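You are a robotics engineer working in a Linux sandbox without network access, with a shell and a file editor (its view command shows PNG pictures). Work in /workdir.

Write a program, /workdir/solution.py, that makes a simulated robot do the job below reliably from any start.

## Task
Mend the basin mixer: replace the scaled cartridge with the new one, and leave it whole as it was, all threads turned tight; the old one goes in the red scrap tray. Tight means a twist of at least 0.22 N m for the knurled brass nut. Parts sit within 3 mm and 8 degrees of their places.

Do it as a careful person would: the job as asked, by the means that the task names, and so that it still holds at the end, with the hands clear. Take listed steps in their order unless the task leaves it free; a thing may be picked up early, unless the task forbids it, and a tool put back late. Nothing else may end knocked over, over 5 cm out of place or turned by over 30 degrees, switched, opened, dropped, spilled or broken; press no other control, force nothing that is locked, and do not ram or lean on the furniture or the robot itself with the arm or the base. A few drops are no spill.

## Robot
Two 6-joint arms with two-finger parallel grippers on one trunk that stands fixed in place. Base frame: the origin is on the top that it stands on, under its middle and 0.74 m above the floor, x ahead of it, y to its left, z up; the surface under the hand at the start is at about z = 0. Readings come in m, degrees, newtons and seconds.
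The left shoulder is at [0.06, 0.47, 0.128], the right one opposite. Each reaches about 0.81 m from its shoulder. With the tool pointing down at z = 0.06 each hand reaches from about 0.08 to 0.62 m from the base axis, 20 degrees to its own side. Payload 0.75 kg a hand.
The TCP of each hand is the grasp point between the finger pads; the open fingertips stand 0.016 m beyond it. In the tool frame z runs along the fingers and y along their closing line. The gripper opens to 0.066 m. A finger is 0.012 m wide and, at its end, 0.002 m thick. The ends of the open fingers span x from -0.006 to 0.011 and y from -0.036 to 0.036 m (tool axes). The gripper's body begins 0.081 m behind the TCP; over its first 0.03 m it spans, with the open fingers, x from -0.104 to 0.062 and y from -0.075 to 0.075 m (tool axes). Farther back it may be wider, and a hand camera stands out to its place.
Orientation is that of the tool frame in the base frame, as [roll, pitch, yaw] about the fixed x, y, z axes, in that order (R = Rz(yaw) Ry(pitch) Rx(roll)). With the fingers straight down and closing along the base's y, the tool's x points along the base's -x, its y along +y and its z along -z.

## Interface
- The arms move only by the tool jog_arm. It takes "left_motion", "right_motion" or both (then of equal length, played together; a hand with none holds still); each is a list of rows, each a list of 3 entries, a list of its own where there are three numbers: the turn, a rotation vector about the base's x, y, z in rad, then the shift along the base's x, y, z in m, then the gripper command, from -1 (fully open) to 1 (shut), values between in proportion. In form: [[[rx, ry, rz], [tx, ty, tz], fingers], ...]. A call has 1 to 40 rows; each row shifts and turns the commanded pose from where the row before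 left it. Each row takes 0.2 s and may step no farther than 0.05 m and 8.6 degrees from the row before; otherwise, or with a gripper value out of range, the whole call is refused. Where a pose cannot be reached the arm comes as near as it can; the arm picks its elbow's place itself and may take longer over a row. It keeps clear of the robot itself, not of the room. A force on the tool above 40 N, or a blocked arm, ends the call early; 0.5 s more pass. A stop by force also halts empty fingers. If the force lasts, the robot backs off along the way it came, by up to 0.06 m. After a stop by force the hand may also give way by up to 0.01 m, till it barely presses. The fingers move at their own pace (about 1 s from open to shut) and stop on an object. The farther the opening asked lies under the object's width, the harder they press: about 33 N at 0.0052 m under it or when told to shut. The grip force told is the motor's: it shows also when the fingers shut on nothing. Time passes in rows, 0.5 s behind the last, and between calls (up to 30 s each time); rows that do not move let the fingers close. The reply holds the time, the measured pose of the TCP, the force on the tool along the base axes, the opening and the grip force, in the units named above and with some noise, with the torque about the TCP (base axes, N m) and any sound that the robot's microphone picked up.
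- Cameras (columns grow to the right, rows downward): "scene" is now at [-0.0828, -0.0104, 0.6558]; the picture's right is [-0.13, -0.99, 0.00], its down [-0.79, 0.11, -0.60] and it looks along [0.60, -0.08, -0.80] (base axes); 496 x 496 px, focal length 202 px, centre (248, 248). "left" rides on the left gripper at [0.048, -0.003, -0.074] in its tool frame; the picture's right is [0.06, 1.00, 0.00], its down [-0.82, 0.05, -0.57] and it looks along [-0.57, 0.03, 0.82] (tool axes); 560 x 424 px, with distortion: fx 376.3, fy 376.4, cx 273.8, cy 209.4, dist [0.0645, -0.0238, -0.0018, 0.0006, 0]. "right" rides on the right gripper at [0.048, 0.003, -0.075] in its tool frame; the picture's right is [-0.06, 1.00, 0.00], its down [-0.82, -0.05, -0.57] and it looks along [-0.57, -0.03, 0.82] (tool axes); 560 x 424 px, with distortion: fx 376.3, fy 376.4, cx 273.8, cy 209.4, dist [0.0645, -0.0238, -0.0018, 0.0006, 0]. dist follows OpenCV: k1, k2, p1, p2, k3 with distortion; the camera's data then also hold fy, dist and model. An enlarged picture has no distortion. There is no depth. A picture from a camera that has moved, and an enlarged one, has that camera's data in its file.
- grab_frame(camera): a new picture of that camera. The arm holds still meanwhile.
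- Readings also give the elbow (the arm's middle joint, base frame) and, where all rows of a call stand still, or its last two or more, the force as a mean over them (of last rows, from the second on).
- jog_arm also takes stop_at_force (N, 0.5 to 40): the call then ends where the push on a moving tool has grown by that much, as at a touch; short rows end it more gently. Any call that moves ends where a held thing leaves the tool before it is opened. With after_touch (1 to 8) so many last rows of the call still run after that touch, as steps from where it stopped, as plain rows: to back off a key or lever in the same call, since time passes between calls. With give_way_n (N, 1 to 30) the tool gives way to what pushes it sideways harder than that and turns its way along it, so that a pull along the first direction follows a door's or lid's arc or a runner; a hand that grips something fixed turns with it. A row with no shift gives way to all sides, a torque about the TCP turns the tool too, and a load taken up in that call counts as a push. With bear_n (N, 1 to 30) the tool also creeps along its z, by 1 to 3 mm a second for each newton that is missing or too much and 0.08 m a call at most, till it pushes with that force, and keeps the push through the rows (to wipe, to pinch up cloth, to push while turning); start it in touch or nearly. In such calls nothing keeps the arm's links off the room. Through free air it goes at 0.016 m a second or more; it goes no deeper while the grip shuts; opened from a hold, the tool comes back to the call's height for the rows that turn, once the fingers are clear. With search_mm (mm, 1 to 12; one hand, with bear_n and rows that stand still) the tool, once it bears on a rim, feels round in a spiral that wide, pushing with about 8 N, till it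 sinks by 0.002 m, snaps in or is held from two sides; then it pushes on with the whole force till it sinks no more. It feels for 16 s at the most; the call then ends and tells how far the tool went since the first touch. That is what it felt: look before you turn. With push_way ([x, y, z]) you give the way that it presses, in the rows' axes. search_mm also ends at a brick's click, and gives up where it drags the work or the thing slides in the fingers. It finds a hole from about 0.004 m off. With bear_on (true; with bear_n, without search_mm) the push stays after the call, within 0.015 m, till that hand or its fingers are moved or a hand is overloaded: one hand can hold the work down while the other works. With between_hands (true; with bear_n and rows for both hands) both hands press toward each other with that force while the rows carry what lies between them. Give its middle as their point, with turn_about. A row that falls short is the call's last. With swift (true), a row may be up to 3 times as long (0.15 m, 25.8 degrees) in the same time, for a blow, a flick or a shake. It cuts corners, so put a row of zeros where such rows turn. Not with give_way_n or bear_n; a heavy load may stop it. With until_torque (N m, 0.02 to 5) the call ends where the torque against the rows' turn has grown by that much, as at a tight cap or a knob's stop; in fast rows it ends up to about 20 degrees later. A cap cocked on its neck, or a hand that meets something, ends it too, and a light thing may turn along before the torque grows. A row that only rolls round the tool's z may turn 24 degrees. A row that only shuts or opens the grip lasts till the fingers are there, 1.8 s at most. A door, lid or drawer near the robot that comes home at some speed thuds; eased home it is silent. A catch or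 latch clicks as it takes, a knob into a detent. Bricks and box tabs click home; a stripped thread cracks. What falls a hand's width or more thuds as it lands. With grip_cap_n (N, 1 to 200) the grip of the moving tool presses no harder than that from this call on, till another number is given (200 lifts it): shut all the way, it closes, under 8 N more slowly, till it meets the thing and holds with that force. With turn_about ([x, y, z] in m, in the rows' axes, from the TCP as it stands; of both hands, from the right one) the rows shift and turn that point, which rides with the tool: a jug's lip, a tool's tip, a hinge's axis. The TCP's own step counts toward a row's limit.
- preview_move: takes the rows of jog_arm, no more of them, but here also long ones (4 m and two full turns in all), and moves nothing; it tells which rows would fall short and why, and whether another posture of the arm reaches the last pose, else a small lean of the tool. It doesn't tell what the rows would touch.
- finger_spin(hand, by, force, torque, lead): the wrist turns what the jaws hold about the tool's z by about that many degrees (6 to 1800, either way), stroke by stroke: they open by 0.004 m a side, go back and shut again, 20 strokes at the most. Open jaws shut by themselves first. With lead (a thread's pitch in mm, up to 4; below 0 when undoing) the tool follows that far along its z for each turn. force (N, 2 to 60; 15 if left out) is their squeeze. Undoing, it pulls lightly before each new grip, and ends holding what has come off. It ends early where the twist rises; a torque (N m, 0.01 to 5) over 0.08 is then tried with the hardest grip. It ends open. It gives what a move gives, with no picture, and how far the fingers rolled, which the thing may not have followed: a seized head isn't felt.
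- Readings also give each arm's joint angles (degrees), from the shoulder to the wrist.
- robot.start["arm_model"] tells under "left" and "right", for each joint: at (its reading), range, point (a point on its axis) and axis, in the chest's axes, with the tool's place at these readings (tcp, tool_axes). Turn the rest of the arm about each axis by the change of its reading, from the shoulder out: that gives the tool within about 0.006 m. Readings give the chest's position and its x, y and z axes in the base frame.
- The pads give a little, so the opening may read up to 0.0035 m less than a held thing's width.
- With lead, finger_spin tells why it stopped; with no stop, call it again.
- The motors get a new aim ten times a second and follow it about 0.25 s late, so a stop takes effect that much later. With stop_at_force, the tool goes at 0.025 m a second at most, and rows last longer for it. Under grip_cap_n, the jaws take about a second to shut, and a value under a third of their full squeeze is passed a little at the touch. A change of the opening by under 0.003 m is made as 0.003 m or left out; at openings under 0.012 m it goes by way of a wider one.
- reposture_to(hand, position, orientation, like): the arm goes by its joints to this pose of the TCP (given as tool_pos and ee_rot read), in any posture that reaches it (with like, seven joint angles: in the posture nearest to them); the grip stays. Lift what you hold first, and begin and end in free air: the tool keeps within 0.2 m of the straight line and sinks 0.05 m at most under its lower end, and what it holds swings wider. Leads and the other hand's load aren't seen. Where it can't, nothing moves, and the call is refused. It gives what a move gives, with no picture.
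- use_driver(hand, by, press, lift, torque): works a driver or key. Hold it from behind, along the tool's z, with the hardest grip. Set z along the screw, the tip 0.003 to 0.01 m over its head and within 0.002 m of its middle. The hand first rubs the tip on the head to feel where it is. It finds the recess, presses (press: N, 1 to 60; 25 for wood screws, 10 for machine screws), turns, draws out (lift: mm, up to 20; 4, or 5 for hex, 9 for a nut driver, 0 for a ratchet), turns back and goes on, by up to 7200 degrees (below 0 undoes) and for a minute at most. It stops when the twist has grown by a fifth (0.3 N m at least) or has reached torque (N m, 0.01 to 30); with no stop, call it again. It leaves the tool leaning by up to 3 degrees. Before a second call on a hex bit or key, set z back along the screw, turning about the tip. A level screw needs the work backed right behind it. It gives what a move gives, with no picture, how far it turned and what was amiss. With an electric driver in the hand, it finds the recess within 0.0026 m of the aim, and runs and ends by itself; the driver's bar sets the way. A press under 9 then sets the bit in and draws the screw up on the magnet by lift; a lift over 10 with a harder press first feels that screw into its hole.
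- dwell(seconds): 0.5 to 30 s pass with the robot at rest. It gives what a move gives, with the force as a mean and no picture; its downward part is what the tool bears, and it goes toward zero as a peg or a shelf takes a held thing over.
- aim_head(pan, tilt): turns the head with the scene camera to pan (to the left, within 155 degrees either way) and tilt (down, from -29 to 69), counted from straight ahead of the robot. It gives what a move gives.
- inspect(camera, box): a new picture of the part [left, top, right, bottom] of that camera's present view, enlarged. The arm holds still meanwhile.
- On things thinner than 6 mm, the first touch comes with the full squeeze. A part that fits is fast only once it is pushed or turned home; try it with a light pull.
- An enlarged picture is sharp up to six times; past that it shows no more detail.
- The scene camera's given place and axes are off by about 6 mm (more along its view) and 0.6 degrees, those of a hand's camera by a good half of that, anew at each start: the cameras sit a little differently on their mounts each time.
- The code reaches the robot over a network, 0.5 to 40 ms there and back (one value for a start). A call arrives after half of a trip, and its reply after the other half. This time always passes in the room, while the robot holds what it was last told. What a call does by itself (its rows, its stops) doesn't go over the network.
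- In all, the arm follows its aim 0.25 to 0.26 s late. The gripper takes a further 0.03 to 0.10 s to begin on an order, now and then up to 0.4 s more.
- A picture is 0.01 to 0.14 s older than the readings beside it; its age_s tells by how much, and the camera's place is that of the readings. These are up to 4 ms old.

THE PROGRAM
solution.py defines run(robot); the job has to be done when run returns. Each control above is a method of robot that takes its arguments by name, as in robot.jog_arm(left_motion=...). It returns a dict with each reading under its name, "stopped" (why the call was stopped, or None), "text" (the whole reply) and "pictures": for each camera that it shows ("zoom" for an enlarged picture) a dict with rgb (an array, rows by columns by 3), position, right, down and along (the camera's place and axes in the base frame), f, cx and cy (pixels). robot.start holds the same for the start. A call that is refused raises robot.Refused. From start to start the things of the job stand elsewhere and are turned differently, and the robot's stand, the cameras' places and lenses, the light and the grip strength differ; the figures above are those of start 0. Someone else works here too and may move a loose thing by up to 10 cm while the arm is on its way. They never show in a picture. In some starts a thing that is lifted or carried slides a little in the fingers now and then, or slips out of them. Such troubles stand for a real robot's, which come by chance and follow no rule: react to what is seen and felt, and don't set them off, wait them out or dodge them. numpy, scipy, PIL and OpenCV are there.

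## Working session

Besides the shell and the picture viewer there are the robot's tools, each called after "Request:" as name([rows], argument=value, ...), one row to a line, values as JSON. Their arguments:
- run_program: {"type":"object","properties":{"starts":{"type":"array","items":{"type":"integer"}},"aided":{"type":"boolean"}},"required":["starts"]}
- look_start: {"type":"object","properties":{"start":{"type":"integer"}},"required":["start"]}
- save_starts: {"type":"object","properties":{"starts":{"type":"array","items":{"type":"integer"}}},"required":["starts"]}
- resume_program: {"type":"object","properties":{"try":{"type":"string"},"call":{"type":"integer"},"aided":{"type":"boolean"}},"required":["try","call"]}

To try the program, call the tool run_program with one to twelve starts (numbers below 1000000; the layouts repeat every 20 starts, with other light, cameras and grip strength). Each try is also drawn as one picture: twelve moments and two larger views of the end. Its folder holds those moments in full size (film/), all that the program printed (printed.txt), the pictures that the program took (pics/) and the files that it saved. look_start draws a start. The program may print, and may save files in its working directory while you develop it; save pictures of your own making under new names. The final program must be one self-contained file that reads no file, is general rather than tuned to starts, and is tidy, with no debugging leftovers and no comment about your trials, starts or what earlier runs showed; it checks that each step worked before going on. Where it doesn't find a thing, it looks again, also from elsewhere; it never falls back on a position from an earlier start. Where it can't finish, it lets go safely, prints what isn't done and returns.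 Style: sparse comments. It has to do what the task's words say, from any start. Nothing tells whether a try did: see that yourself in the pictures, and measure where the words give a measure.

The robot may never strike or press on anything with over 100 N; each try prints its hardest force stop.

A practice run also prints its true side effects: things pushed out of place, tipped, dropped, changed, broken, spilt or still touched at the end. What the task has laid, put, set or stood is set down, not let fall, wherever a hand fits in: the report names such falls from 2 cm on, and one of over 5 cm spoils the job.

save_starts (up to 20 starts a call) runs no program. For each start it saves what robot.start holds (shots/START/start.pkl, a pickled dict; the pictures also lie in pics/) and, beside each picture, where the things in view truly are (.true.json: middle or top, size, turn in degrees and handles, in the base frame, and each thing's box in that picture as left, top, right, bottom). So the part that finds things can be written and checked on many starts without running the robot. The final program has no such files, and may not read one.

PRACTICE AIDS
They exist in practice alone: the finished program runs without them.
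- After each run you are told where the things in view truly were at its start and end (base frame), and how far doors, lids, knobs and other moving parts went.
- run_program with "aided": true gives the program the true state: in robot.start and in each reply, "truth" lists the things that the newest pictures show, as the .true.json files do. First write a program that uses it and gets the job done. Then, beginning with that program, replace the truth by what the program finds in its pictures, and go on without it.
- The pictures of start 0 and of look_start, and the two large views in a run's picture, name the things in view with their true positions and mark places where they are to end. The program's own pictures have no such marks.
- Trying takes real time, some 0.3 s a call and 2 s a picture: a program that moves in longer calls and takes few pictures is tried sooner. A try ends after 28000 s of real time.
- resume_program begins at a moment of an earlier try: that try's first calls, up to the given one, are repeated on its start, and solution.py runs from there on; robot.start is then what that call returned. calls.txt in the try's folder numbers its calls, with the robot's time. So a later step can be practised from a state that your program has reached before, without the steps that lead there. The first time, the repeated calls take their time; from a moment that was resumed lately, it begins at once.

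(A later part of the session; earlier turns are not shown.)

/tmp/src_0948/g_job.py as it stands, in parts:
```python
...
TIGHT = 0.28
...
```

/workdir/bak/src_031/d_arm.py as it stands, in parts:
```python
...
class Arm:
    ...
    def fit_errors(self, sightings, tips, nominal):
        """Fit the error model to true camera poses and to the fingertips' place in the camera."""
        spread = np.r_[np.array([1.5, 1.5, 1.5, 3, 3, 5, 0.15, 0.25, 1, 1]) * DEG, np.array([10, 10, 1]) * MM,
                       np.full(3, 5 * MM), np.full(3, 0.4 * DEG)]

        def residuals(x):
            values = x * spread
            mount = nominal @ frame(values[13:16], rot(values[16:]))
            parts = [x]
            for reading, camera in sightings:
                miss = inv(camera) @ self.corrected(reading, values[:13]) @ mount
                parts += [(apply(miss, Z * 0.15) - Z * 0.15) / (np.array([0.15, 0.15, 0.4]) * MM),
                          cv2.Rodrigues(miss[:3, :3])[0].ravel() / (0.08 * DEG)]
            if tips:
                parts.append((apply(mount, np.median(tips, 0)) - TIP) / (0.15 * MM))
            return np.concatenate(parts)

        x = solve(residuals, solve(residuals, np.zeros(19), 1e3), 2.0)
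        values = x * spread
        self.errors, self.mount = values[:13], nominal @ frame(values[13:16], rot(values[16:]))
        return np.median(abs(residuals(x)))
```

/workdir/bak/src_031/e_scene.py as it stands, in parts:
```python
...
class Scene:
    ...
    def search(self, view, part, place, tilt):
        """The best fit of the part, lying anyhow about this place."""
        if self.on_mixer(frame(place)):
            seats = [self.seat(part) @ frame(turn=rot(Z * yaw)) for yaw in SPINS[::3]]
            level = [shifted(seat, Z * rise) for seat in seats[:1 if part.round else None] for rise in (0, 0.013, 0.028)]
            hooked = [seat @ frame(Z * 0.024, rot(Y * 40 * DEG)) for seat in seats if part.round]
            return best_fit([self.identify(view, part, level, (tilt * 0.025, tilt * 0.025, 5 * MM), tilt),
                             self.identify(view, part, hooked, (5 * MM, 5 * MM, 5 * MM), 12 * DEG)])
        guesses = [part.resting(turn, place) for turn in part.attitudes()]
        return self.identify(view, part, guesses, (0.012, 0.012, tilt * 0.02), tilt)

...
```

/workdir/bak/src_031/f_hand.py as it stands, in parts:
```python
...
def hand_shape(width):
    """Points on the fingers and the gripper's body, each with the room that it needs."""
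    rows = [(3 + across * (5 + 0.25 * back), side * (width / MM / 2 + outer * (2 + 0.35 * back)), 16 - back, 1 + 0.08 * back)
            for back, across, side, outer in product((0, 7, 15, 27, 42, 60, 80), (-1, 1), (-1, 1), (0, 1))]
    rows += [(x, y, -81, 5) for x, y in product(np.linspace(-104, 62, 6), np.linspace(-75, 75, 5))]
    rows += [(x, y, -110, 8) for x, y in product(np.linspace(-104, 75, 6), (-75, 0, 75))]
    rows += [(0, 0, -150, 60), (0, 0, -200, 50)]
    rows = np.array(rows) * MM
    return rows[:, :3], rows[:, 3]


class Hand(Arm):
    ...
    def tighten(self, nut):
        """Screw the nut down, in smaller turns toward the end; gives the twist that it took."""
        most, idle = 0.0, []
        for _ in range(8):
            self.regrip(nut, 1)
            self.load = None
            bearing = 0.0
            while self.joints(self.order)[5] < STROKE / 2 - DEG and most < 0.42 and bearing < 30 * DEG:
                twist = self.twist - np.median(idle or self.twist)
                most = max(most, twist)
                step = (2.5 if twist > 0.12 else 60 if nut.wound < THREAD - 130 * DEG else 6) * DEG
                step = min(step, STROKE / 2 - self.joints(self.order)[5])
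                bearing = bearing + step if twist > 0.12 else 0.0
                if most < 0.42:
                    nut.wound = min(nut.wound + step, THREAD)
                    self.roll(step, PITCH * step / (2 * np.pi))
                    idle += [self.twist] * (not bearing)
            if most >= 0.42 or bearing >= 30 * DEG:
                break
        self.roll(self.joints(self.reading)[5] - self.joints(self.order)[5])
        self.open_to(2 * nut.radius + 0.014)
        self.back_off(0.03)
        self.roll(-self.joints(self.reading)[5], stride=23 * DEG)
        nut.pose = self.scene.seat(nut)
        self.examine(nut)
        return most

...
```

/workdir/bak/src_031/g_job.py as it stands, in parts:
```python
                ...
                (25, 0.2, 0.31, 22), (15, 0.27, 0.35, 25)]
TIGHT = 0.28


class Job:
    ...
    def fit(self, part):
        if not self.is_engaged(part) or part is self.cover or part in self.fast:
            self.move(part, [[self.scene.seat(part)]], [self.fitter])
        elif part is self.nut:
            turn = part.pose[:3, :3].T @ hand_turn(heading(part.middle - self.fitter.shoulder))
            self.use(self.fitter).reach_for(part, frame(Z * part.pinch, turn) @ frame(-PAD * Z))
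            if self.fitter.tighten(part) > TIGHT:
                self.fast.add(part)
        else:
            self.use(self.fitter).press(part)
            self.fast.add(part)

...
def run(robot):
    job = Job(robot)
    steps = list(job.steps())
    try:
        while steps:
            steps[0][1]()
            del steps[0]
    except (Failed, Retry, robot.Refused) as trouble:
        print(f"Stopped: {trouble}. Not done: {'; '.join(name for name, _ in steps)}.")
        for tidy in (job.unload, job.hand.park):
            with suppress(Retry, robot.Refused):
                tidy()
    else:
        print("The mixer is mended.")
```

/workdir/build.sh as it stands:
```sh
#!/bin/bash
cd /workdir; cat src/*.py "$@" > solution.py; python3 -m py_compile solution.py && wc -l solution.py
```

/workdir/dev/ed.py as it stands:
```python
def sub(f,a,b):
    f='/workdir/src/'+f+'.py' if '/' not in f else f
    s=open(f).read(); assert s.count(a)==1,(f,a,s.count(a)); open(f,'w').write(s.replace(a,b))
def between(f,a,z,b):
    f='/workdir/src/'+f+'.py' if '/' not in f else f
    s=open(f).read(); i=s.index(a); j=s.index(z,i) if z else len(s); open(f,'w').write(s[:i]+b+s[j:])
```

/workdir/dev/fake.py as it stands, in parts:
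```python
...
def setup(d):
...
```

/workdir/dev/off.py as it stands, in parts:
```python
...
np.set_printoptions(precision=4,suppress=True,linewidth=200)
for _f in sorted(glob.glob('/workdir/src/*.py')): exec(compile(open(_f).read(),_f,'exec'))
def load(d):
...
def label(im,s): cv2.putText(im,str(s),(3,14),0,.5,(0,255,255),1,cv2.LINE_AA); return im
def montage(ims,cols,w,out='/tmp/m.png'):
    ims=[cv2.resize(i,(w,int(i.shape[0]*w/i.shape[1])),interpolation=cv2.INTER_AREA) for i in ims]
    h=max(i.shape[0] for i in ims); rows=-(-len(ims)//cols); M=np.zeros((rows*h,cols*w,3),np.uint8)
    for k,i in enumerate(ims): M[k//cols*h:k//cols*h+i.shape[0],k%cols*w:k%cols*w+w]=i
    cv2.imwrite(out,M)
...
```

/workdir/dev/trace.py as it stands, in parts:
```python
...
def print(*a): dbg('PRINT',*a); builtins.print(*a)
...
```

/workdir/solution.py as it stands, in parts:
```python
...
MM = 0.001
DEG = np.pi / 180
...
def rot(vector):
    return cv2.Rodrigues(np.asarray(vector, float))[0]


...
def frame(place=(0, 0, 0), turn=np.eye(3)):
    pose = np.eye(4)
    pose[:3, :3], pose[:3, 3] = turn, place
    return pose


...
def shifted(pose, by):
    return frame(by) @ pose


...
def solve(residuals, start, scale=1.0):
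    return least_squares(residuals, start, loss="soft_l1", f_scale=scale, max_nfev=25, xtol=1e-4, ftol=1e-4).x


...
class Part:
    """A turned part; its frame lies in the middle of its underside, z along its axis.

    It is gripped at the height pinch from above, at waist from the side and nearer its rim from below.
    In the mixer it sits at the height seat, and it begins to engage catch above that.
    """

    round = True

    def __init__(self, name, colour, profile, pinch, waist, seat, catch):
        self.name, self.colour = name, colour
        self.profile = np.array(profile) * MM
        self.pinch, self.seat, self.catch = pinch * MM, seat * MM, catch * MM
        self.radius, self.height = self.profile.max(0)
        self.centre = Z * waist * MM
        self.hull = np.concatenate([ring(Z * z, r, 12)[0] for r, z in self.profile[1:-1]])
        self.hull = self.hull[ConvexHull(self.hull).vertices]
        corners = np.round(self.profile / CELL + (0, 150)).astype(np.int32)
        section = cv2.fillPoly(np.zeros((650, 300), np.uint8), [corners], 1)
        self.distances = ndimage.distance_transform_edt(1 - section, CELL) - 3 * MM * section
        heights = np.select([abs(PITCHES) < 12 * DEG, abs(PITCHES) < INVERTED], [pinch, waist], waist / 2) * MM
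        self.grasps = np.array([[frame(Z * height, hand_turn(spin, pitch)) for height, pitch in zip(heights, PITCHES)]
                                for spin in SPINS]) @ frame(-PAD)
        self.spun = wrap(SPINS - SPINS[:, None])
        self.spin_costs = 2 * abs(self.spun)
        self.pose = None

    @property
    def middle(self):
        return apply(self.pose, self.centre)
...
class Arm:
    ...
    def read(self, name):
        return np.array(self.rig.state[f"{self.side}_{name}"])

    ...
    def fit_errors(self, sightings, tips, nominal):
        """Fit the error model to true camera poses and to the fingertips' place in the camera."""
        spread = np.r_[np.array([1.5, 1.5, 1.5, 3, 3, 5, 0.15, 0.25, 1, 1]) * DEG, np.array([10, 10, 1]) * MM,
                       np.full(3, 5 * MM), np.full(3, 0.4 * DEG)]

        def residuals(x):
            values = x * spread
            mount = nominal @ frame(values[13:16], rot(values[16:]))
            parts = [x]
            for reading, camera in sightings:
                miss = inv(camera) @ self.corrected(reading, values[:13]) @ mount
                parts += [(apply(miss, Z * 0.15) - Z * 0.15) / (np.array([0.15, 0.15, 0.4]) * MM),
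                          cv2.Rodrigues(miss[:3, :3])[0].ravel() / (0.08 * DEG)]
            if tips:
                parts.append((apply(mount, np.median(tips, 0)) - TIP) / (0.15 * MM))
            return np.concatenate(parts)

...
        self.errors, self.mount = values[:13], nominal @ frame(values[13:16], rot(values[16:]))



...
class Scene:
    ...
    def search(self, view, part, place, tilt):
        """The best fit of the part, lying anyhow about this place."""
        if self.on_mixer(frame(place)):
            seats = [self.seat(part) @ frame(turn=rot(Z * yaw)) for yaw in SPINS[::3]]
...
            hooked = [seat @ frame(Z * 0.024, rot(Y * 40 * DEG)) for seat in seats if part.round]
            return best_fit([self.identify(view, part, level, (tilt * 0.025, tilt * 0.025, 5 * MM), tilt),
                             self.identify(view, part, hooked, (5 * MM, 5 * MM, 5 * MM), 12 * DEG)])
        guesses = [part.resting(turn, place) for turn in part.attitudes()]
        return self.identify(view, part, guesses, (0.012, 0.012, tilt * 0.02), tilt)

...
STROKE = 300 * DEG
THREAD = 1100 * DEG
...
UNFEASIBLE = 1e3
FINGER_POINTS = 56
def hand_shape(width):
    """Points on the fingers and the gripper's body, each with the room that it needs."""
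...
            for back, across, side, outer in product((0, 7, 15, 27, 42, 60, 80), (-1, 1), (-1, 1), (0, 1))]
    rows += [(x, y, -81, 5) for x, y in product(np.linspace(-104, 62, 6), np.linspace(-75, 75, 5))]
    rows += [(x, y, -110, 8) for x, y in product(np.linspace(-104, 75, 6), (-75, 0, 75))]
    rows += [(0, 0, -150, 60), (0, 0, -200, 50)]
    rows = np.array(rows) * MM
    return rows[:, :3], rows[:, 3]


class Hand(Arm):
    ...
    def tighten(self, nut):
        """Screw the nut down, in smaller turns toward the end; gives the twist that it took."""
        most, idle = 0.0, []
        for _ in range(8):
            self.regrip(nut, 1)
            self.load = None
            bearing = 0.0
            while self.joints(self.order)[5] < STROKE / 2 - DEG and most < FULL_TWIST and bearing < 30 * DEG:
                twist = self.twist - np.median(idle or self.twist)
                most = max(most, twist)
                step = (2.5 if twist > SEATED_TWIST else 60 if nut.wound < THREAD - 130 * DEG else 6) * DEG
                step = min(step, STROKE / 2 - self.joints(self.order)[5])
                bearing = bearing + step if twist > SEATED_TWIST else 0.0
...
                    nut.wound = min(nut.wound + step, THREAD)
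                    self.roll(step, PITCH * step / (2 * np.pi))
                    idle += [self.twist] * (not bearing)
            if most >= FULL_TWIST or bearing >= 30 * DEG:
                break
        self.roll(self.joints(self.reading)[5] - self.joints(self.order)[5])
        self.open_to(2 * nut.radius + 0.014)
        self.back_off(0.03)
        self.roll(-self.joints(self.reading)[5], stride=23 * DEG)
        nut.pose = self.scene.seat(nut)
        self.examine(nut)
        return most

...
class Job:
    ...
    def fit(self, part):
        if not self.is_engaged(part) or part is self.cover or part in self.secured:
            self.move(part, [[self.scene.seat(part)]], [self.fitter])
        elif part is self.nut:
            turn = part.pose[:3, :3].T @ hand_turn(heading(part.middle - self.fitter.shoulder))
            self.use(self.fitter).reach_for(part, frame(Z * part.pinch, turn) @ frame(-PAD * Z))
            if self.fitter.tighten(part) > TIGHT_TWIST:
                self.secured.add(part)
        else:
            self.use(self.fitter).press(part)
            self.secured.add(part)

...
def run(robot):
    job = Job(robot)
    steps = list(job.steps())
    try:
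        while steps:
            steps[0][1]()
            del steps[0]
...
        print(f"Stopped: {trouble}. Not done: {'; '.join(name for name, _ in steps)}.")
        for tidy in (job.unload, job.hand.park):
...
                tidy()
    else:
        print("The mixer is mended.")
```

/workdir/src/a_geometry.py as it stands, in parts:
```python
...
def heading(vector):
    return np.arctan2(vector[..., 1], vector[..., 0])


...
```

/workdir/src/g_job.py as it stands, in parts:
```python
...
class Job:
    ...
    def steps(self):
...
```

```bash
cd /workdir && cat > /tmp/e.py <<'E'
exec(open('/workdir/dev/ed.py').read())
sub('e_scene','''            level = [shifted(seat, Z * rise) for seat in seats[:1 if part.round else None] for rise in (0, 0.013, 0.028)]
''','''            distinct = seats[:1] if part.round else seats
            level = [shifted(seat, Z * rise) for seat in distinct for rise in (0, 0.013, 0.028)]
''')
sub('f_hand','''    rows = [(3 + across * (5 + 0.25 * back), side * (width / MM / 2 + outer * (2 + 0.35 * back)), 16 - back, 1 + 0.08 * back)
''','''    half = width / MM / 2
    rows = [(3 + across * (5 + 0.25 * back), side * (half + outer * (2 + 0.35 * back)), 16 - back, 1 + 0.08 * back)
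''')
sub('d_arm','''        x = solve(residuals, solve(residuals, np.zeros(19), 1e3), 2.0)
        values = x * spread
        self.errors, self.mount = values[:13], nominal @ frame(values[13:16], rot(values[16:]))
        return np.median(abs(residuals(x)))
''','''        values = solve(residuals, solve(residuals, np.zeros(19), 1e3), 2.0) * spread
        self.errors, self.mount = values[:13], nominal @ frame(values[13:16], rot(values[16:]))
''')
sub('g_job','''    except (Failed, Retry, robot.Refused) as trouble:
        print(f"Stopped: {trouble}. Not done: {'; '.join(name for name, _ in steps)}.")
        for tidy in (job.unload, job.hand.park):
            with suppress(Retry, robot.Refused):
                tidy()
''','''    except Exception as trouble:
        print(f"Stopped: {trouble}. Not done: {'; '.join(name for name, _ in steps)}.")
        for tidy in (job.unload, job.hand.park):
            with suppress(Exception):
                tidy()
''')
sub('f_hand','''THREAD = 1100 * DEG
''','''THREAD = 1100 * DEG
SEATED_TWIST, TIGHT_TWIST, FULL_TWIST = 0.12, 0.28, 0.42
''')
sub('f_hand','''- DEG and most < 0.42 and bearing''','''- DEG and most < FULL_TWIST and bearing''')
sub('f_hand','''(2.5 if twist > 0.12 else''','''(2.5 if twist > SEATED_TWIST else''')
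sub('f_hand','''bearing + step if twist > 0.12 else 0.0
                if most < 0.42:''','''bearing + step if twist > SEATED_TWIST else 0.0
                if most < FULL_TWIST:''')
sub('f_hand','''if most >= 0.42 or''','''if most >= FULL_TWIST or''')
sub('g_job','''TIGHT = 0.28
''','')
sub('g_job','''> TIGHT:''','''> TIGHT_TWIST:''')
E
python3 /tmp/e.py && ./build.sh && awk 'length>120' solution.py; grep -n -B3 -A1 '^# ------' solution.py | head -80; grep -c '#' solution.py
```

```text
1698 solution.py
31-    """A step did not work and has to be begun again."""
32-
33-
34:# ---------------------------------------------------------------- geometry
35-
--
142-    return least_squares(residuals, start, loss="soft_l1", f_scale=scale, max_nfev=25, xtol=1e-4, ftol=1e-4).x
143-
144-
145:# ---------------------------------------------------------------- pictures
146-
--
365-
366-
367-
368:# ---------------------------------------------------------------- parts
369-
--
573-    match = edge_match(view, sharp, best, points, tangents)[0]
574-    return Fit(best[0], (match > 0.3) @ lengths / whole, match @ lengths - 0.7 * whole)
575-
576:# ---------------------------------------------------------------- robot
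577-
--
810-
811-
812-
813:# ---------------------------------------------------------------- scene
814-
--
1016-        places = [place for pixel in view.project(hiding) for place in self.grounds(view, pixel)]
1017-        return places + [apply(self.tray, (x, 0, TRAY_FLOOR)) for x in (-0.025, 0.025) if self.tray is not None]
1018-
1019:# ---------------------------------------------------------------- handling
1020-
--
1447-            self.back_off(0.035)
1448-
1449-
1450:# ---------------------------------------------------------------- job
1451-
9
```

```bash
cd /workdir && cat > /tmp/e.py <<'E'
import glob
exec(open('/workdir/dev/ed.py').read())
sub('c_parts','''        self.pose = None

    @property
    def middle''','''        self.pose, self.wound = None, 0.0

    @property
    def middle''')
sub('c_parts','''and it begins to engage catch above that.
''','''and it begins to engage catch above that.
    If it has a thread, wound is the angle by which it is screwed on.
''')
F=sorted(glob.glob('/workdir/src/*.py'))
for f in F:
    s=open(f).read().strip('\n')
    open(f,'w').write(s+('\n' if f==F[-1] else '\n\n\n'))
E
python3 /tmp/e.py && ./build.sh && grep -n -B3 '^# ------' solution.py | tail -22; tail -22 solution.py; grep -n -i 'truth\|open(\|pickle\|dbg' solution.py; OMP_NUM_THREADS=1 python3 -u dev/fake.py 0 14 | cut -c1-200; rm -rf bak/src_032; cp -r src bak/src_032
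```

```text
1699 solution.py
366-
367:# ---------------------------------------------------------------- parts
--
574-    return Fit(best[0], (match > 0.3) @ lengths / whole, match @ lengths - 0.7 * whole)
575-
576-
577:# ---------------------------------------------------------------- robot
--
810-        self.errors, self.mount = values[:13], nominal @ frame(values[13:16], rot(values[16:]))
811-
812-
813:# ---------------------------------------------------------------- scene
--
1017-        return places + [apply(self.tray, (x, 0, TRAY_FLOOR)) for x in (-0.025, 0.025) if self.tray is not None]
1018-
1019-
1020:# ---------------------------------------------------------------- handling
--
1448-            self.back_off(0.035)
1449-
1450-
1451:# ---------------------------------------------------------------- job
                stop = part.resting(rot(Z * yaw) @ part.pose[:3, :3], spot)
                cost, *plan = self.best_plan(part, part.pose, [stop], self.hands)
                plans.append((cost + self.best_plan(part, stop, part.righted(stop, spot), self.hands)[0], *plan))
        if all(plan[0] >= UNFEASIBLE for plan in plans):
            raise Retry("it is out of reach")
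        return min(plans, key=lambda plan: plan[0])


def run(robot):
    job = Job(robot)
    steps = list(job.steps())
    try:
        while steps:
            steps[0][1]()
            del steps[0]
    except Exception as trouble:
        print(f"Stopped: {trouble}. Not done: {'; '.join(name for name, _ in steps)}.")
        for tidy in (job.unload, job.hand.park):
            with suppress(Exception):
                tidy()
    else:
        print("The mixer is mended.")
0 [6, 8] 374 1422 6s L:lev(0.30,0.12)t5r-145 L:cov(0.30,0.10)t0r33 L:nut(0.30,0.10)t0r3 L:old(0.30,0.10)t10r20 L:new(0.22,0.20)t0r75 L:nut(0.13,0.18)t0r1 L:nut(0.30,0.10)t0r-0 L:cov(0.16,0.27)t0r26 L:
14 [6, 8] 371 1358 5s R:lev(0.32,0.01)t5r-30 R:cov(0.32,-0.01)t0r-29 R:nut(0.32,-0.01)t0r0 R:old(0.32,-0.01)t0r15 R:new(0.42,-0.12)t0r-1 R:nut(0.13,-0.24)t0r28 R:nut(0.32,-0.01)t0r0 R:cov(0.19,0.03)t0
```

Request:
run_program(starts=[304,305,306,307,308,309,310,311,312,313,314,315])

```text
start 304: the program ran to its end; ended at 729 s after 637 calls; force stops 0; side effects: none; picture: runs/032_start304/film.png
truly, at the start (base frame, m): new cartridge middle [0.321, -0.055, 0.035], turned 108.0 degrees; chrome cover middle [0.205, 0.1, 0.138], turned -90.0 degrees; mixer lever middle [0.205, 0.134, 0.167], turned -90.0 degrees; red scrap tray top [0.296, -0.193, 0.004], turned -87.0 degrees; red scrap tray middle [0.296, -0.193, 0.014], turned -87.0 degrees; mixer leaflet middle [0.527, 0.071, 0.133], turned -108.0 degrees
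truly, at the end (base frame, m): new cartridge middle [0.205, 0.1, 0.137], turned 110.0 degrees; chrome cover middle [0.205, 0.1, 0.138], turned -108.0 degrees; mixer lever middle [0.204, 0.134, 0.167], turned -88.0 degrees; scaled cartridge middle [0.296, -0.196, 0.039], turned -91.0 degrees; red scrap tray top [0.296, -0.193, 0.004], turned -87.0 degrees; red scrap tray middle [0.296, -0.193, 0.014], turned -87.0 degrees
The mixer is mended.

start 305: the program ran to its end; ended at 747 s after 614 calls; force stops 0; side effects: none; picture: runs/032_start305/film.png
truly, at the start (base frame, m): new cartridge middle [0.238, -0.097, 0.035], turned -151.0 degrees; chrome cover middle [0.305, 0.1, 0.138], turned -90.0 degrees; mixer lever middle [0.305, 0.134, 0.167], turned -90.0 degrees; red scrap tray top [0.429, -0.086, 0.004], turned -7.0 degrees; red scrap tray middle [0.429, -0.086, 0.014], turned -7.0 degrees; mixer leaflet middle [0.629, 0.199, 0.133], turned -89.0 degrees
truly, at the end (base frame, m): chrome cover middle [0.305, 0.1, 0.138], turned -89.0 degrees; mixer lever middle [0.304, 0.134, 0.167], turned -89.0 degrees; scaled cartridge middle [0.432, -0.089, 0.039], turned -91.0 degrees; red scrap tray top [0.429, -0.086, 0.004], turned -7.0 degrees
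The mixer is mended.

start 306: the program ran to its end; ended at 758 s after 661 calls; force stops 0; side effects: none; picture: runs/032_start306/film.png
truly, at the start (base frame, m): new cartridge middle [0.242, -0.127, 0.035], turned 173.0 degrees; chrome cover middle [0.255, 0.05, 0.138], turned -90.0 degrees; mixer lever middle [0.255, 0.084, 0.167], turned -90.0 degrees; red scrap tray top [0.127, -0.015, 0.004], turned 94.0 degrees; mixer leaflet middle [0.516, -0.078, 0.133], turned -109.0 degrees; red scrap tray middle [0.127, -0.015, 0.014], turned 94.0 degrees
truly, at the end (base frame, m): chrome cover middle [0.254, 0.049, 0.138], turned 2.0 degrees; mixer lever middle [0.255, 0.084, 0.167], turned -89.0 degrees; scaled cartridge middle [0.126, -0.016, 0.039], turned -90.0 degrees; red scrap tray top [0.127, -0.015, 0.004], turned 94.0 degrees
The cover: it slipped out of the fingers; trying again.
The mixer is mended.

start 307: the program ran to its end; ended at 770 s after 660 calls; force stops 0; side effects: none; picture: runs/032_start307/film.png
truly, at the start (base frame, m): new cartridge middle [0.17, -0.193, 0.035], turned 16.0 degrees; chrome cover middle [0.305, 0.1, 0.138], turned -90.0 degrees; mixer lever middle [0.305, 0.135, 0.167], turned -90.0 degrees; red scrap tray top [0.393, -0.067, 0.004], turned 84.0 degrees; red scrap tray middle [0.393, -0.067, 0.014], turned 84.0 degrees; mixer leaflet middle [0.668, 0.108, 0.133], turned -93.0 degrees
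truly, at the end (base frame, m): chrome cover middle [0.305, 0.099, 0.138], turned -90.0 degrees; mixer lever middle [0.305, 0.135, 0.167], turned -90.0 degrees; scaled cartridge middle [0.396, -0.049, 0.039], turned -60.0 degrees; red scrap tray top [0.393, -0.067, 0.004], turned 84.0 degrees
The mixer is mended.

start 308: the program ran to its end; ended at 690 s after 621 calls; force stops 0; side effects: none; picture: runs/032_start308/film.png
truly, at the start (base frame, m): new cartridge middle [0.133, 0.015, 0.035], turned -48.0 degrees; chrome cover middle [0.155, 0.15, 0.138], turned -90.0 degrees; mixer lever middle [0.155, 0.185, 0.167], turned -90.0 degrees; red scrap tray top [0.198, -0.118, 0.004], turned -80.0 degrees
truly, at the end (base frame, m): chrome cover middle [0.155, 0.149, 0.138], turned -89.0 degrees; mixer lever middle [0.155, 0.184, 0.167], turned -89.0 degrees; scaled cartridge middle [0.198, -0.118, 0.039], turned -88.0 degrees; red scrap tray top [0.198, -0.118, 0.004], turned -80.0 degrees
The mixer is mended.

start 309: the program ran to its end; ended at 753 s after 622 calls; force stops 0; side effects: none; picture: runs/032_start309/film.png
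truly, at the start (base frame, m): new cartridge middle [0.148, 0.006, 0.035], turned -120.0 degrees; chrome cover middle [0.255, 0.1, 0.138], turned -90.0 degrees; mixer lever middle [0.255, 0.134, 0.167], turned -90.0 degrees; red scrap tray top [0.292, -0.121, 0.004], turned -65.0 degrees; red scrap tray middle [0.292, -0.121, 0.014], turned -65.0 degrees; mixer leaflet middle [0.528, -0.01, 0.133], turned -89.0 degrees
truly, at the end (base frame, m): chrome cover middle [0.255, 0.1, 0.138], turned -89.0 degrees; mixer lever middle [0.255, 0.134, 0.167], turned -89.0 degrees; scaled cartridge middle [0.291, -0.124, 0.039], turned -91.0 degrees; red scrap tray top [0.292, -0.121, 0.004], turned -65.0 degrees
The mixer is mended.

start 310: the program ran to its end; ended at 679 s after 557 calls; force stops 0; side effects: none; picture: runs/032_start310/film.png
truly, at the start (base frame, m): new cartridge middle [0.324, 0.224, 0.035], turned -108.0 degrees; chrome cover middle [0.255, 0.15, 0.138], turned -90.0 degrees; mixer lever middle [0.255, 0.185, 0.167], turned -90.0 degrees; red scrap tray top [0.354, 0.002, 0.004], turned -115.0 degrees
truly, at the end (base frame, m): new cartridge middle [0.255, 0.15, 0.137], turned -110.0 degrees; chrome cover middle [0.255, 0.151, 0.138], turned -90.0 degrees; mixer lever middle [0.254, 0.184, 0.167], turned -89.0 degrees; scaled cartridge middle [0.357, 0.003, 0.039], turned -91.0 degrees; red scrap tray top [0.354, 0.002, 0.004], turned -115.0 degrees
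The mixer is mended.

start 311: the program ran to its end; ended at 847 s after 711 calls; force stops 0; side effects: none; picture: runs/032_start311/film.png
truly, at the start (base frame, m): new cartridge middle [0.21, -0.139, 0.035], turned -61.0 degrees; chrome cover middle [0.305, 0.15, 0.138], turned -90.0 degrees; mixer lever middle [0.305, 0.185, 0.167], turned -90.0 degrees; red scrap tray top [0.474, -0.111, 0.004], turned -64.0 degrees; mixer leaflet middle [0.63, 0.25, 0.133], turned -76.0 degrees
truly, at the end (base frame, m): chrome cover middle [0.304, 0.151, 0.138], turned -93.0 degrees; mixer lever middle [0.305, 0.185, 0.167], turned -90.0 degrees; scaled cartridge middle [0.473, -0.111, 0.039], turned -89.0 degrees; red scrap tray top [0.476, -0.114, 0.004], turned -63.0 degrees
The new cartridge: it slipped out of the fingers; trying again.
The new cartridge: it slipped out of the fingers; trying again.
The mixer is mended.

start 312: the program ran to its end; ended at 695 s after 569 calls; force stops 0; side effects: none; picture: runs/032_start312/film.png
truly, at the start (base frame, m): new cartridge middle [0.159, -0.109, 0.035], turned -164.0 degrees; chrome cover middle [0.255, 0.05, 0.138], turned -90.0 degrees; mixer lever middle [0.255, 0.084, 0.167], turned -90.0 degrees; red scrap tray top [0.347, -0.141, 0.004], turned -68.0 degrees; red scrap tray middle [0.347, -0.141, 0.014], turned -68.0 degrees; mixer leaflet middle [0.617, -0.06, 0.133], turned -76.0 degrees
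truly, at the end (base frame, m): chrome cover middle [0.255, 0.05, 0.138], turned -105.0 degrees; mixer lever middle [0.254, 0.084, 0.167], turned -89.0 degrees; scaled cartridge middle [0.35, -0.14, 0.039], turned -89.0 degrees; red scrap tray top [0.347, -0.141, 0.004], turned -68.0 degrees; red scrap tray middle [0.347, -0.141, 0.014], turned -68.0 degrees
The mixer is mended.

start 313: the program ran to its end; ended at 771 s after 647 calls; force stops 0; side effects: none; picture: runs/032_start313/film.png
truly, at the start (base frame, m): new cartridge middle [0.198, 0.016, 0.035], turned 28.0 degrees; chrome cover middle [0.305, 0.1, 0.138], turned -90.0 degrees; mixer lever middle [0.305, 0.135, 0.167], turned -90.0 degrees; red scrap tray top [0.446, -0.044, 0.004], turned 67.0 degrees; red scrap tray middle [0.446, -0.044, 0.014], turned 67.0 degrees; mixer leaflet middle [0.654, 0.121, 0.133], turned -91.0 degrees
truly, at the end (base frame, m): chrome cover middle [0.304, 0.1, 0.138], turned -87.0 degrees; mixer lever middle [0.305, 0.134, 0.167], turned -89.0 degrees; scaled cartridge middle [0.449, -0.046, 0.039], turned -93.0 degrees; red scrap tray top [0.446, -0.044, 0.004], turned 67.0 degrees
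The mixer is mended.

start 314: the program ran to its end; ended at 651 s after 541 calls; force stops 0; side effects: none; picture: runs/032_start314/film.png
truly, at the start (base frame, m): new cartridge middle [0.416, -0.12, 0.035], turned 13.0 degrees; chrome cover middle [0.305, 0.0, 0.138], turned -90.0 degrees; mixer lever middle [0.305, 0.034, 0.167], turned -90.0 degrees; red scrap tray top [0.277, -0.188, 0.004], turned -106.0 degrees; red scrap tray middle [0.277, -0.188, 0.014], turned -106.0 degrees; mixer leaflet middle [0.609, -0.002, 0.133], turned -87.0 degrees
truly, at the end (base frame, m): new cartridge middle [0.305, 0.0, 0.137], turned 13.0 degrees; chrome cover middle [0.305, -0.001, 0.138], turned -105.0 degrees; mixer lever middle [0.304, 0.034, 0.167], turned -89.0 degrees; scaled cartridge middle [0.277, -0.192, 0.039], turned -90.0 degrees; red scrap tray top [0.277, -0.188, 0.004], turned -106.0 degrees; red scrap tray middle [0.277, -0.188, 0.014], turned -106.0 degrees
The cover: it slipped out of the fingers; trying again.
The cover: it is not where it was; trying again.
The mixer is mended.

start 315: the program ran to its end; ended at 755 s after 628 calls; force stops 0; side effects: none; picture: runs/032_start315/film.png
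truly, at the start (base frame, m): new cartridge middle [0.383, -0.25, 0.035], turned -8.0 degrees; chrome cover middle [0.305, 0.05, 0.138], turned -90.0 degrees; mixer lever middle [0.305, 0.084, 0.167], turned -90.0 degrees; red scrap tray top [0.246, -0.107, 0.004], turned 159.0 degrees; red scrap tray middle [0.246, -0.107, 0.014], turned 159.0 degrees; mixer leaflet middle [0.601, 0.08, 0.133], turned -106.0 degrees
truly, at the end (base frame, m): chrome cover middle [0.305, 0.05, 0.138], turned -90.0 degrees; mixer lever middle [0.304, 0.084, 0.167], turned -89.0 degrees; scaled cartridge middle [0.247, -0.107, 0.039], turned -89.0 degrees; red scrap tray top [0.246, -0.107, 0.004], turned 159.0 degrees
The mixer is mended.
```

View /workdir/runs/032_start311/film.png

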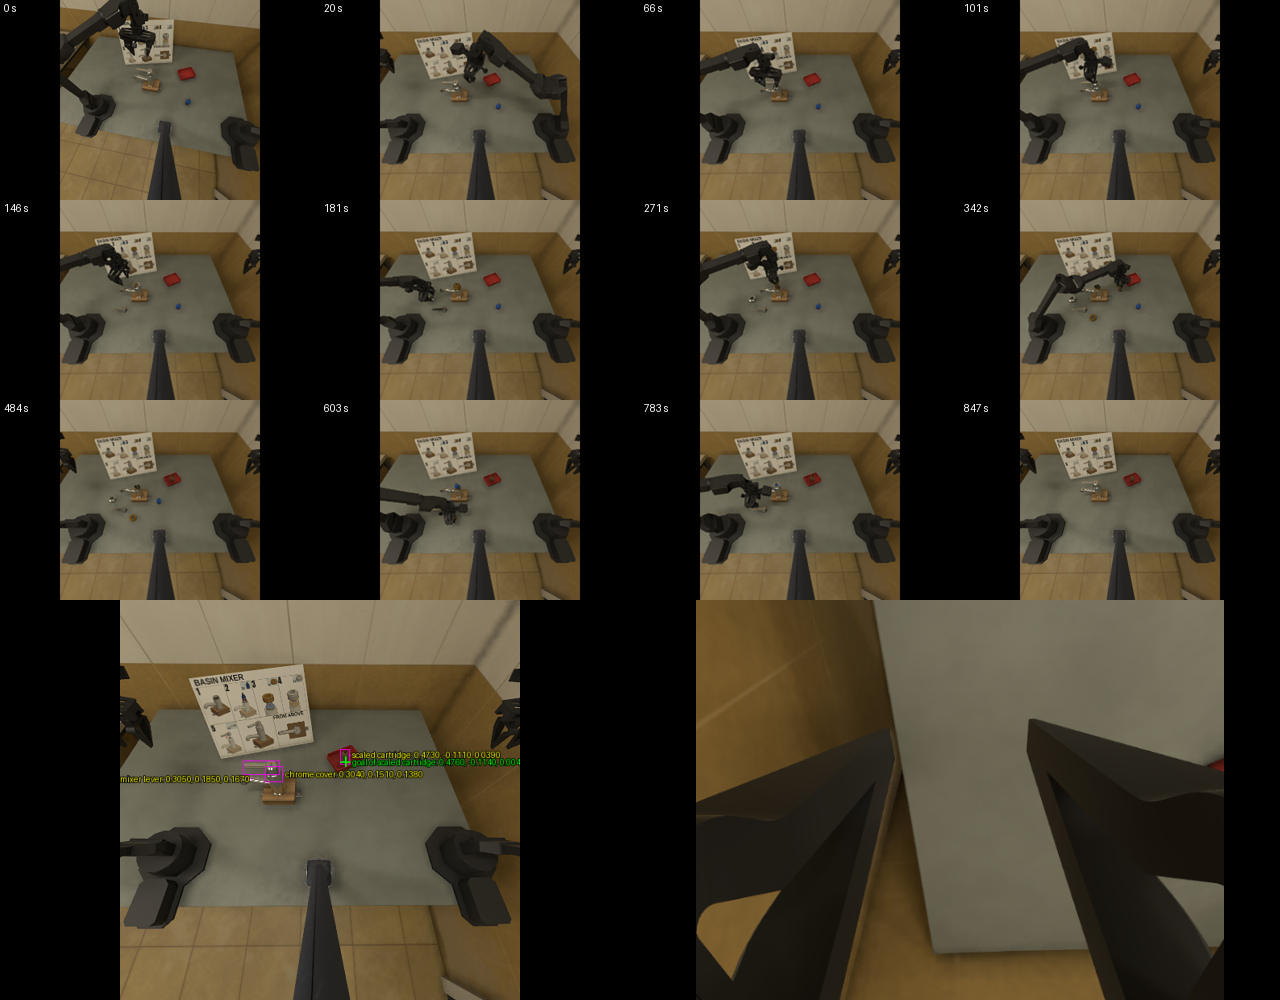

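```bash
cd /workdir; ls runs/032_start311 runs/032_start311/film; ls runs/032_start311/pics | wc -l; tail -5 runs/032_start311/calls.txt | cut -c1-300
```

```text
runs/032_start311:
calls.txt
film
film.png
pics
printed.txt
solution.py

runs/032_start311/film:
00_0s.png
01_20s.png
02_66s.png
03_101s.png
04_146s.png
05_181s.png
06_271s.png
07_342s.png
08_484s.png
09_603s.png
10_783s.png
11_847s.png
134
707 841.4 s jog_arm
708 841.5 s inspect
709 846.8 s jog_arm
710 846.8 s inspect
711 847.0 s inspect
```

```bash
cd /workdir && cat > dev/fake5.py <<'E'
exec(open('/workdir/dev/fake.py').read())
D=sorted(glob.glob('runs/01[78]_*'))
K=float(sys.argv[1]); OUT=[]
_bp=Job.best_plan
def bp(s,part,start,goals,hands):
    r=_bp(s,part,start,goals,hands)
    if part is s.cover and r[1] is not None: OUT.append(f'{r[0]:.1f}/{heading(r[2][:,0])/DEG:.0f}')
    return r
Job.best_plan=bp
for i in range(20):
    r,job=setup(D[i]); job.cover.spin_costs=job.cover.spin_costs*K; OUT.append(f'| {i}:')
    try:
        for name,step in job.steps(): step()
    except (Failed,Retry) as e: OUT.append(f'FAILED {name} {e}')
print(K,*OUT)
E
(OMP_NUM_THREADS=1 timeout 560 python3 -u dev/fake5.py 1 > /tmp/f1.txt 2>&1 &) ; OMP_NUM_THREADS=1 timeout 560 python3 -u dev/fake5.py 10 > /tmp/f2.txt 2>&1; sleep 15; cat /tmp/f1.txt /tmp/f2.txt
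```

```text
1.0 | 0: 3.0/1 3.1/1 | 1: 3.8/0 3.7/0 | 2: 5.1/0 5.0/0 | 3: 2.3/1 2.3/1 | 4: 7.1/-0 7.2/-0 | 5: 7.4/15 6.9/-0 | 6: 10.1/30 9.0/0 | 7: 6.0/30 4.9/0 | 8: 2.9/-0 2.8/-0 | 9: 2.5/-0 2.5/-0 | 10: 7.4/1 7.4/1 | 11: 3.7/0 3.7/0 | 12: 9.1/15 8.5/0 | 13: 7.3/15 6.8/-0 | 14: 2.9/0 2.8/0 | 15: 10.2/0 10.1/0 | 16: 8.8/15 8.2/-0 | 17: 8.0/31 6.9/1 | 18: 7.1/15 6.6/-0 | 19: 7.0/30 5.9/0
10.0 | 0: 3.0/1 3.1/1 | 1: 3.8/0 3.7/0 | 2: 5.1/0 5.0/0 | 3: 2.3/1 2.3/1 | 4: 7.1/-0 7.2/-0 | 5: 7.6/-0 7.6/-0 | 6: 10.3/0 10.3/0 | 7: 6.1/0 6.1/0 | 8: 2.9/-0 2.8/-0 | 9: 2.5/-0 2.5/-0 | 10: 7.4/1 7.4/1 | 11: 3.7/0 3.7/0 | 12: 9.2/0 9.2/0 | 13: 7.6/-0 7.5/-0 | 14: 2.9/0 2.8/0 | 15: 10.2/0 10.1/0 | 16: 8.9/-0 8.9/-0 | 17: 8.3/1 8.2/1 | 18: 7.4/-0 7.3/-0 | 19: 7.2/0 7.2/0
```

```bash
cd /workdir && cat > dev/ends.py <<'E'
import glob,sys,cv2,numpy as np
ims=[]
for d in sorted(glob.glob(f'/workdir/runs/{sys.argv[1]}_*')):
    im=cv2.imread(sorted(glob.glob(d+'/film/*'))[-1]); h,w=im.shape[:2]
    im=cv2.resize(im[int(.14*h):int(.8*h),:h],(480,317),interpolation=cv2.INTER_AREA)
    im=np.clip(im*(130/np.median(im)),0,255).astype(np.uint8)
    cv2.putText(im,d[-3:],(5,20),0,.7,(0,0,255),2); ims.append(im)
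ims+=[ims[0]*0]*(-len(ims)%3)
cv2.imwrite('/tmp/m.png',np.vstack([np.hstack(ims[i:i+3]) for i in range(0,len(ims),3)]))
E
python3 dev/ends.py 032
```

```text
(no output)
```

View /tmp/m.png

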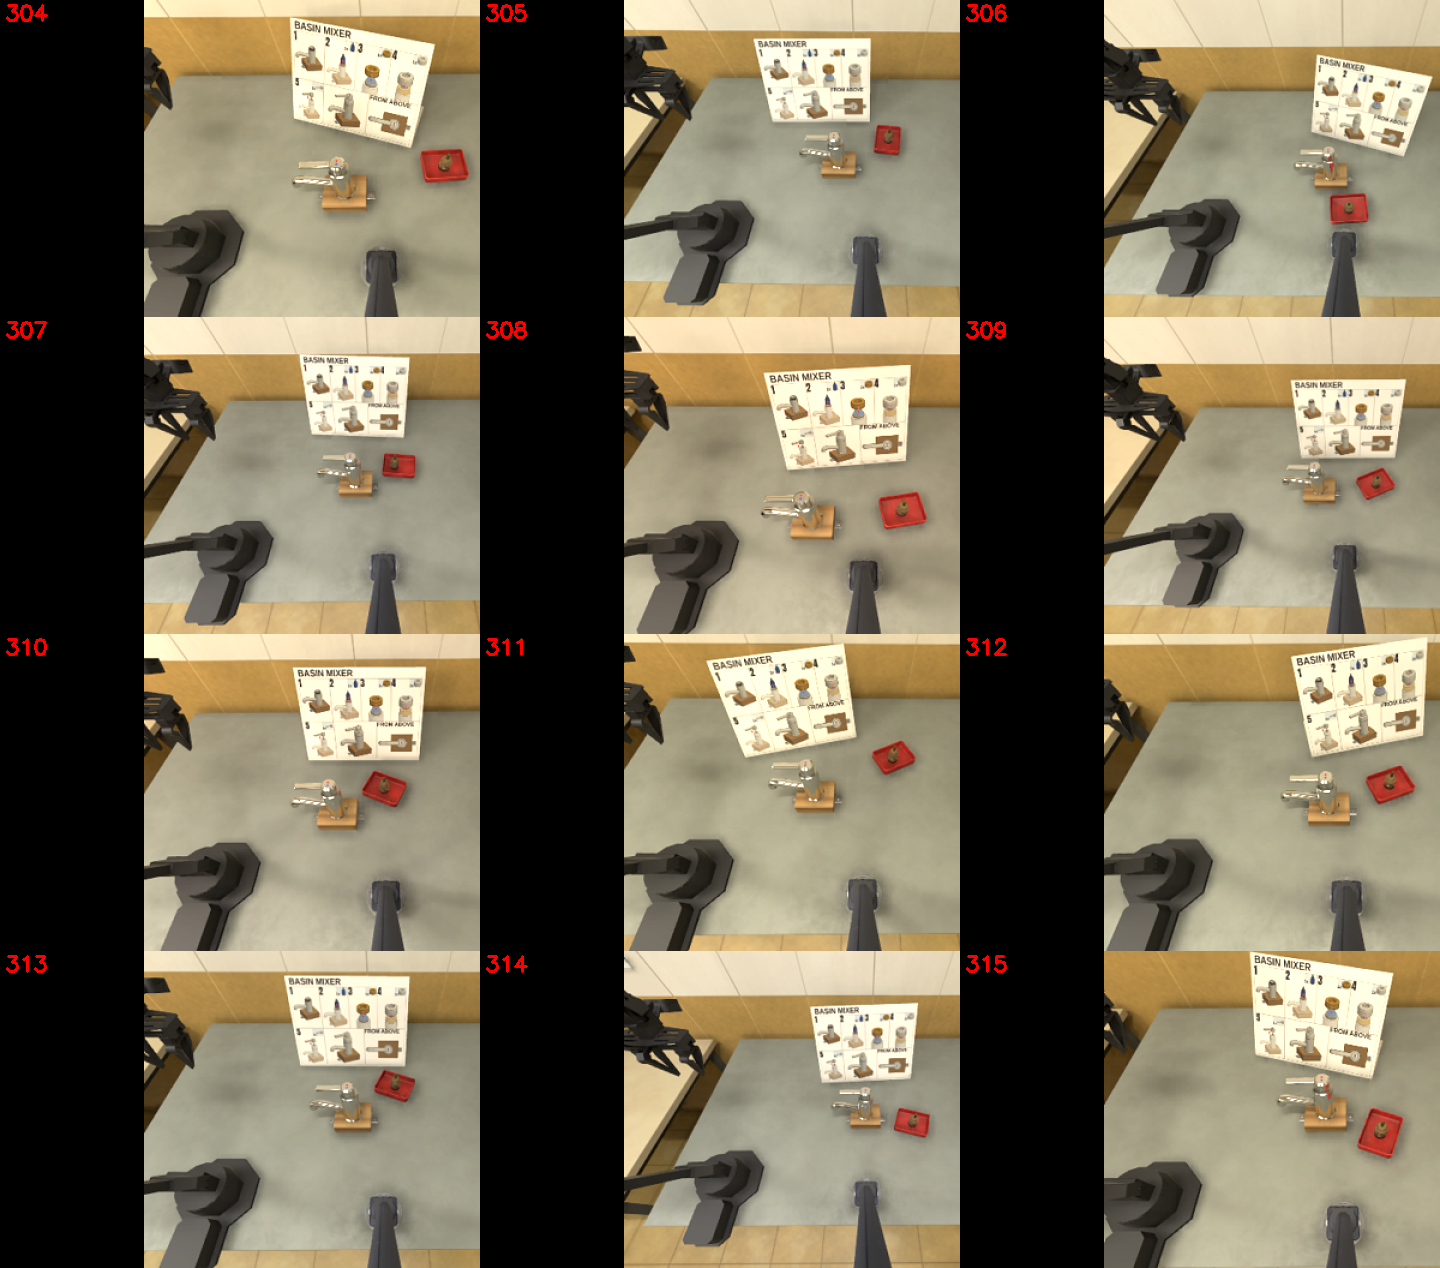

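```bash
cd /workdir && for d in runs/031_* runs/026_*; do echo -n "${d: -3}: "; awk '/=====/{c=($0~/cover/)} c&&/examine|find |> insert|> set_down|PRINT/' $d/out.txt | sed -E 's/^\[[0-9]+\] //; s/q=[0-9.]+ //; s/\[[^]]*\]//g; s/lean [0-9.]+ //; s/c= foot=[-0-9.]+ tilt=[0-9.]+ //; s/cpu.*//; s/examine/ex/; s/yaw[ =]//g; s/ +/ /g' | tr '\n' '|' | cut -c1-230; echo; done
```

```text
292: ex -0.7 TRUE -90.0 |> set_down 13.9|ex 14.0 TRUE -75.0 |ex 14.0 TRUE -75.0 |> insert -1.1|ex -0.2 TRUE -88.0 |

293: ex 0.4 TRUE -90.0 |> set_down 30.3|ex 30.2 TRUE -60.0 |ex 30.2 TRUE -60.0 |> insert 0.1|ex 0.6 TRUE -89.0 |

294: ex -0.3 TRUE -90.0 |PRINT The cover: it slipped out of the fingers; trying again.|find cover 136.5 TRUE -115.0 |ex 139.4 TRUE -115.0 |> set_down -44.7|ex -44.5 TRUE 50.0 |ex -44.5 TRUE 50.0 |> insert 0.1|ex -0.6 TRUE 94.0 |

295: ex -0.2 TRUE -90.0 |> set_down -0.1|ex -0.2 TRUE -92.0 |ex -0.2 TRUE -92.0 |> insert 0.2|ex -0.4 TRUE -93.0 |

296: ex 0.3 TRUE -90.0 |> set_down 1.1|ex 0.8 TRUE -90.0 |ex 0.8 TRUE -90.0 |> insert 0.7|ex 0.3 TRUE -91.0 |

297: ex -0.0 TRUE -90.0 |> set_down 15.8|ex 15.9 TRUE -79.0 |ex 15.9 TRUE -79.0 |> insert -15.1|ex -16.1 TRUE -111.0 |

298: ex 0.6 TRUE -90.0 |> set_down -0.1|ex -0.2 TRUE -91.0 |! ex Retry it is not where it was|PRINT The cover: it is not where it was; trying again.|find cover -0.0 TRUE -91.0 |ex -0.0 TRUE -91.0 |> insert 0.6|ex 1.0 TRUE -93.0 |

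299: ex 0.3 TRUE -90.0 |> set_down 30.3|ex 30.4 TRUE -59.0 |ex 30.4 TRUE -59.0 |> insert 0.2|ex -0.1 TRUE -90.0 |

300: ex 0.3 TRUE -90.0 |> set_down -0.1|ex 0.3 TRUE -90.0 |ex 0.3 TRUE -90.0 |> insert -0.1|ex 0.5 TRUE -90.0 |

301: ex -0.3 TRUE -90.0 |> set_down -0.4|ex -0.6 TRUE -90.0 |ex -0.6 TRUE -90.0 |> insert 0.0|ex -0.2 TRUE -90.0 |

302: ex 0.1 TRUE -90.0 |> set_down 0.2|ex 0.1 TRUE -91.0 |! ex Retry it is not where it was|PRINT The cover: it is not where it was; trying again.|find cover -0.0 TRUE -90.0 |ex -0.0 TRUE -90.0 |> insert 0.6|ex 0.7 TRUE -90.0 |

303: ex 0.3 TRUE -90.0 |> set_down 30.4|ex 30.5 TRUE -59.0 |ex 30.5 TRUE -59.0 |> insert 0.4|ex 0.5 TRUE -89.0 |

220: ex 0.2 TRUE -90.0 |> set_down -14.8|ex -14.6 TRUE -104.0 |ex -14.6 TRUE -104.0 |> insert 15.3|ex 16.2 TRUE -73.0 |

221: ex 0.3 TRUE -90.0 |> set_down 0.3|ex 0.1 TRUE -90.0 |ex 0.1 TRUE -90.0 |> insert 0.5|ex 0.5 TRUE -90.0 |

222: ex 0.2 TRUE -90.0 |> set_down 75.5|ex 75.8 TRUE -14.0 |ex 75.8 TRUE -14.0 |> insert 0.3|ex 0.5 TRUE -90.0 |

223: ex -0.3 TRUE -90.0 |> set_down -0.4|ex -0.4 TRUE -90.0 |ex -0.4 TRUE -90.0 |> insert -0.7|ex -0.6 TRUE -90.0 |

224: ex -0.1 TRUE -90.0 |> set_down -0.3|ex -0.2 TRUE -90.0 |ex -0.2 TRUE -90.0 |> insert -0.5|ex -0.1 TRUE -90.0 |

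225: ex 0.3 TRUE -90.0 |> set_down 75.7|ex 75.8 TRUE -13.0 |ex 75.8 TRUE -13.0 |> insert 0.5|ex 0.3 TRUE -87.0 |

226: ex -0.8 TRUE -90.0 |> set_down 59.5|ex 59.7 TRUE -30.0 |ex 59.7 TRUE -30.0 |> insert -0.8|ex -0.9 TRUE -90.0 |

227: ex -0.4 TRUE -90.0 |> set_down 0.1|ex 0.1 TRUE -89.0 |ex 0.1 TRUE -89.0 |> insert -0.0|ex -0.7 TRUE -90.0 |

228: ex -0.2 TRUE -90.0 |> set_down -0.6|ex -1.0 TRUE -90.0 |ex -1.0 TRUE -90.0 |> insert -0.4|ex 0.1 TRUE -89.0 |

229: ex 0.4 TRUE -90.0 |> set_down 60.3|ex 60.1 TRUE -30.0 |ex 60.1 TRUE -30.0 |> insert 0.3|ex 0.4 TRUE -90.0 |

230: ex 0.1 TRUE -90.0 |> set_down 0.6|ex 0.5 TRUE -92.0 |ex 0.5 TRUE -92.0 |> insert -0.2|ex -0.6 TRUE -94.0 |

231: ex 0.0 TRUE -90.0 |> set_down 0.4|ex 0.3 TRUE -90.0 |ex 0.3 TRUE -90.0 |> insert -0.0|ex -0.6 TRUE -91.0 |
```

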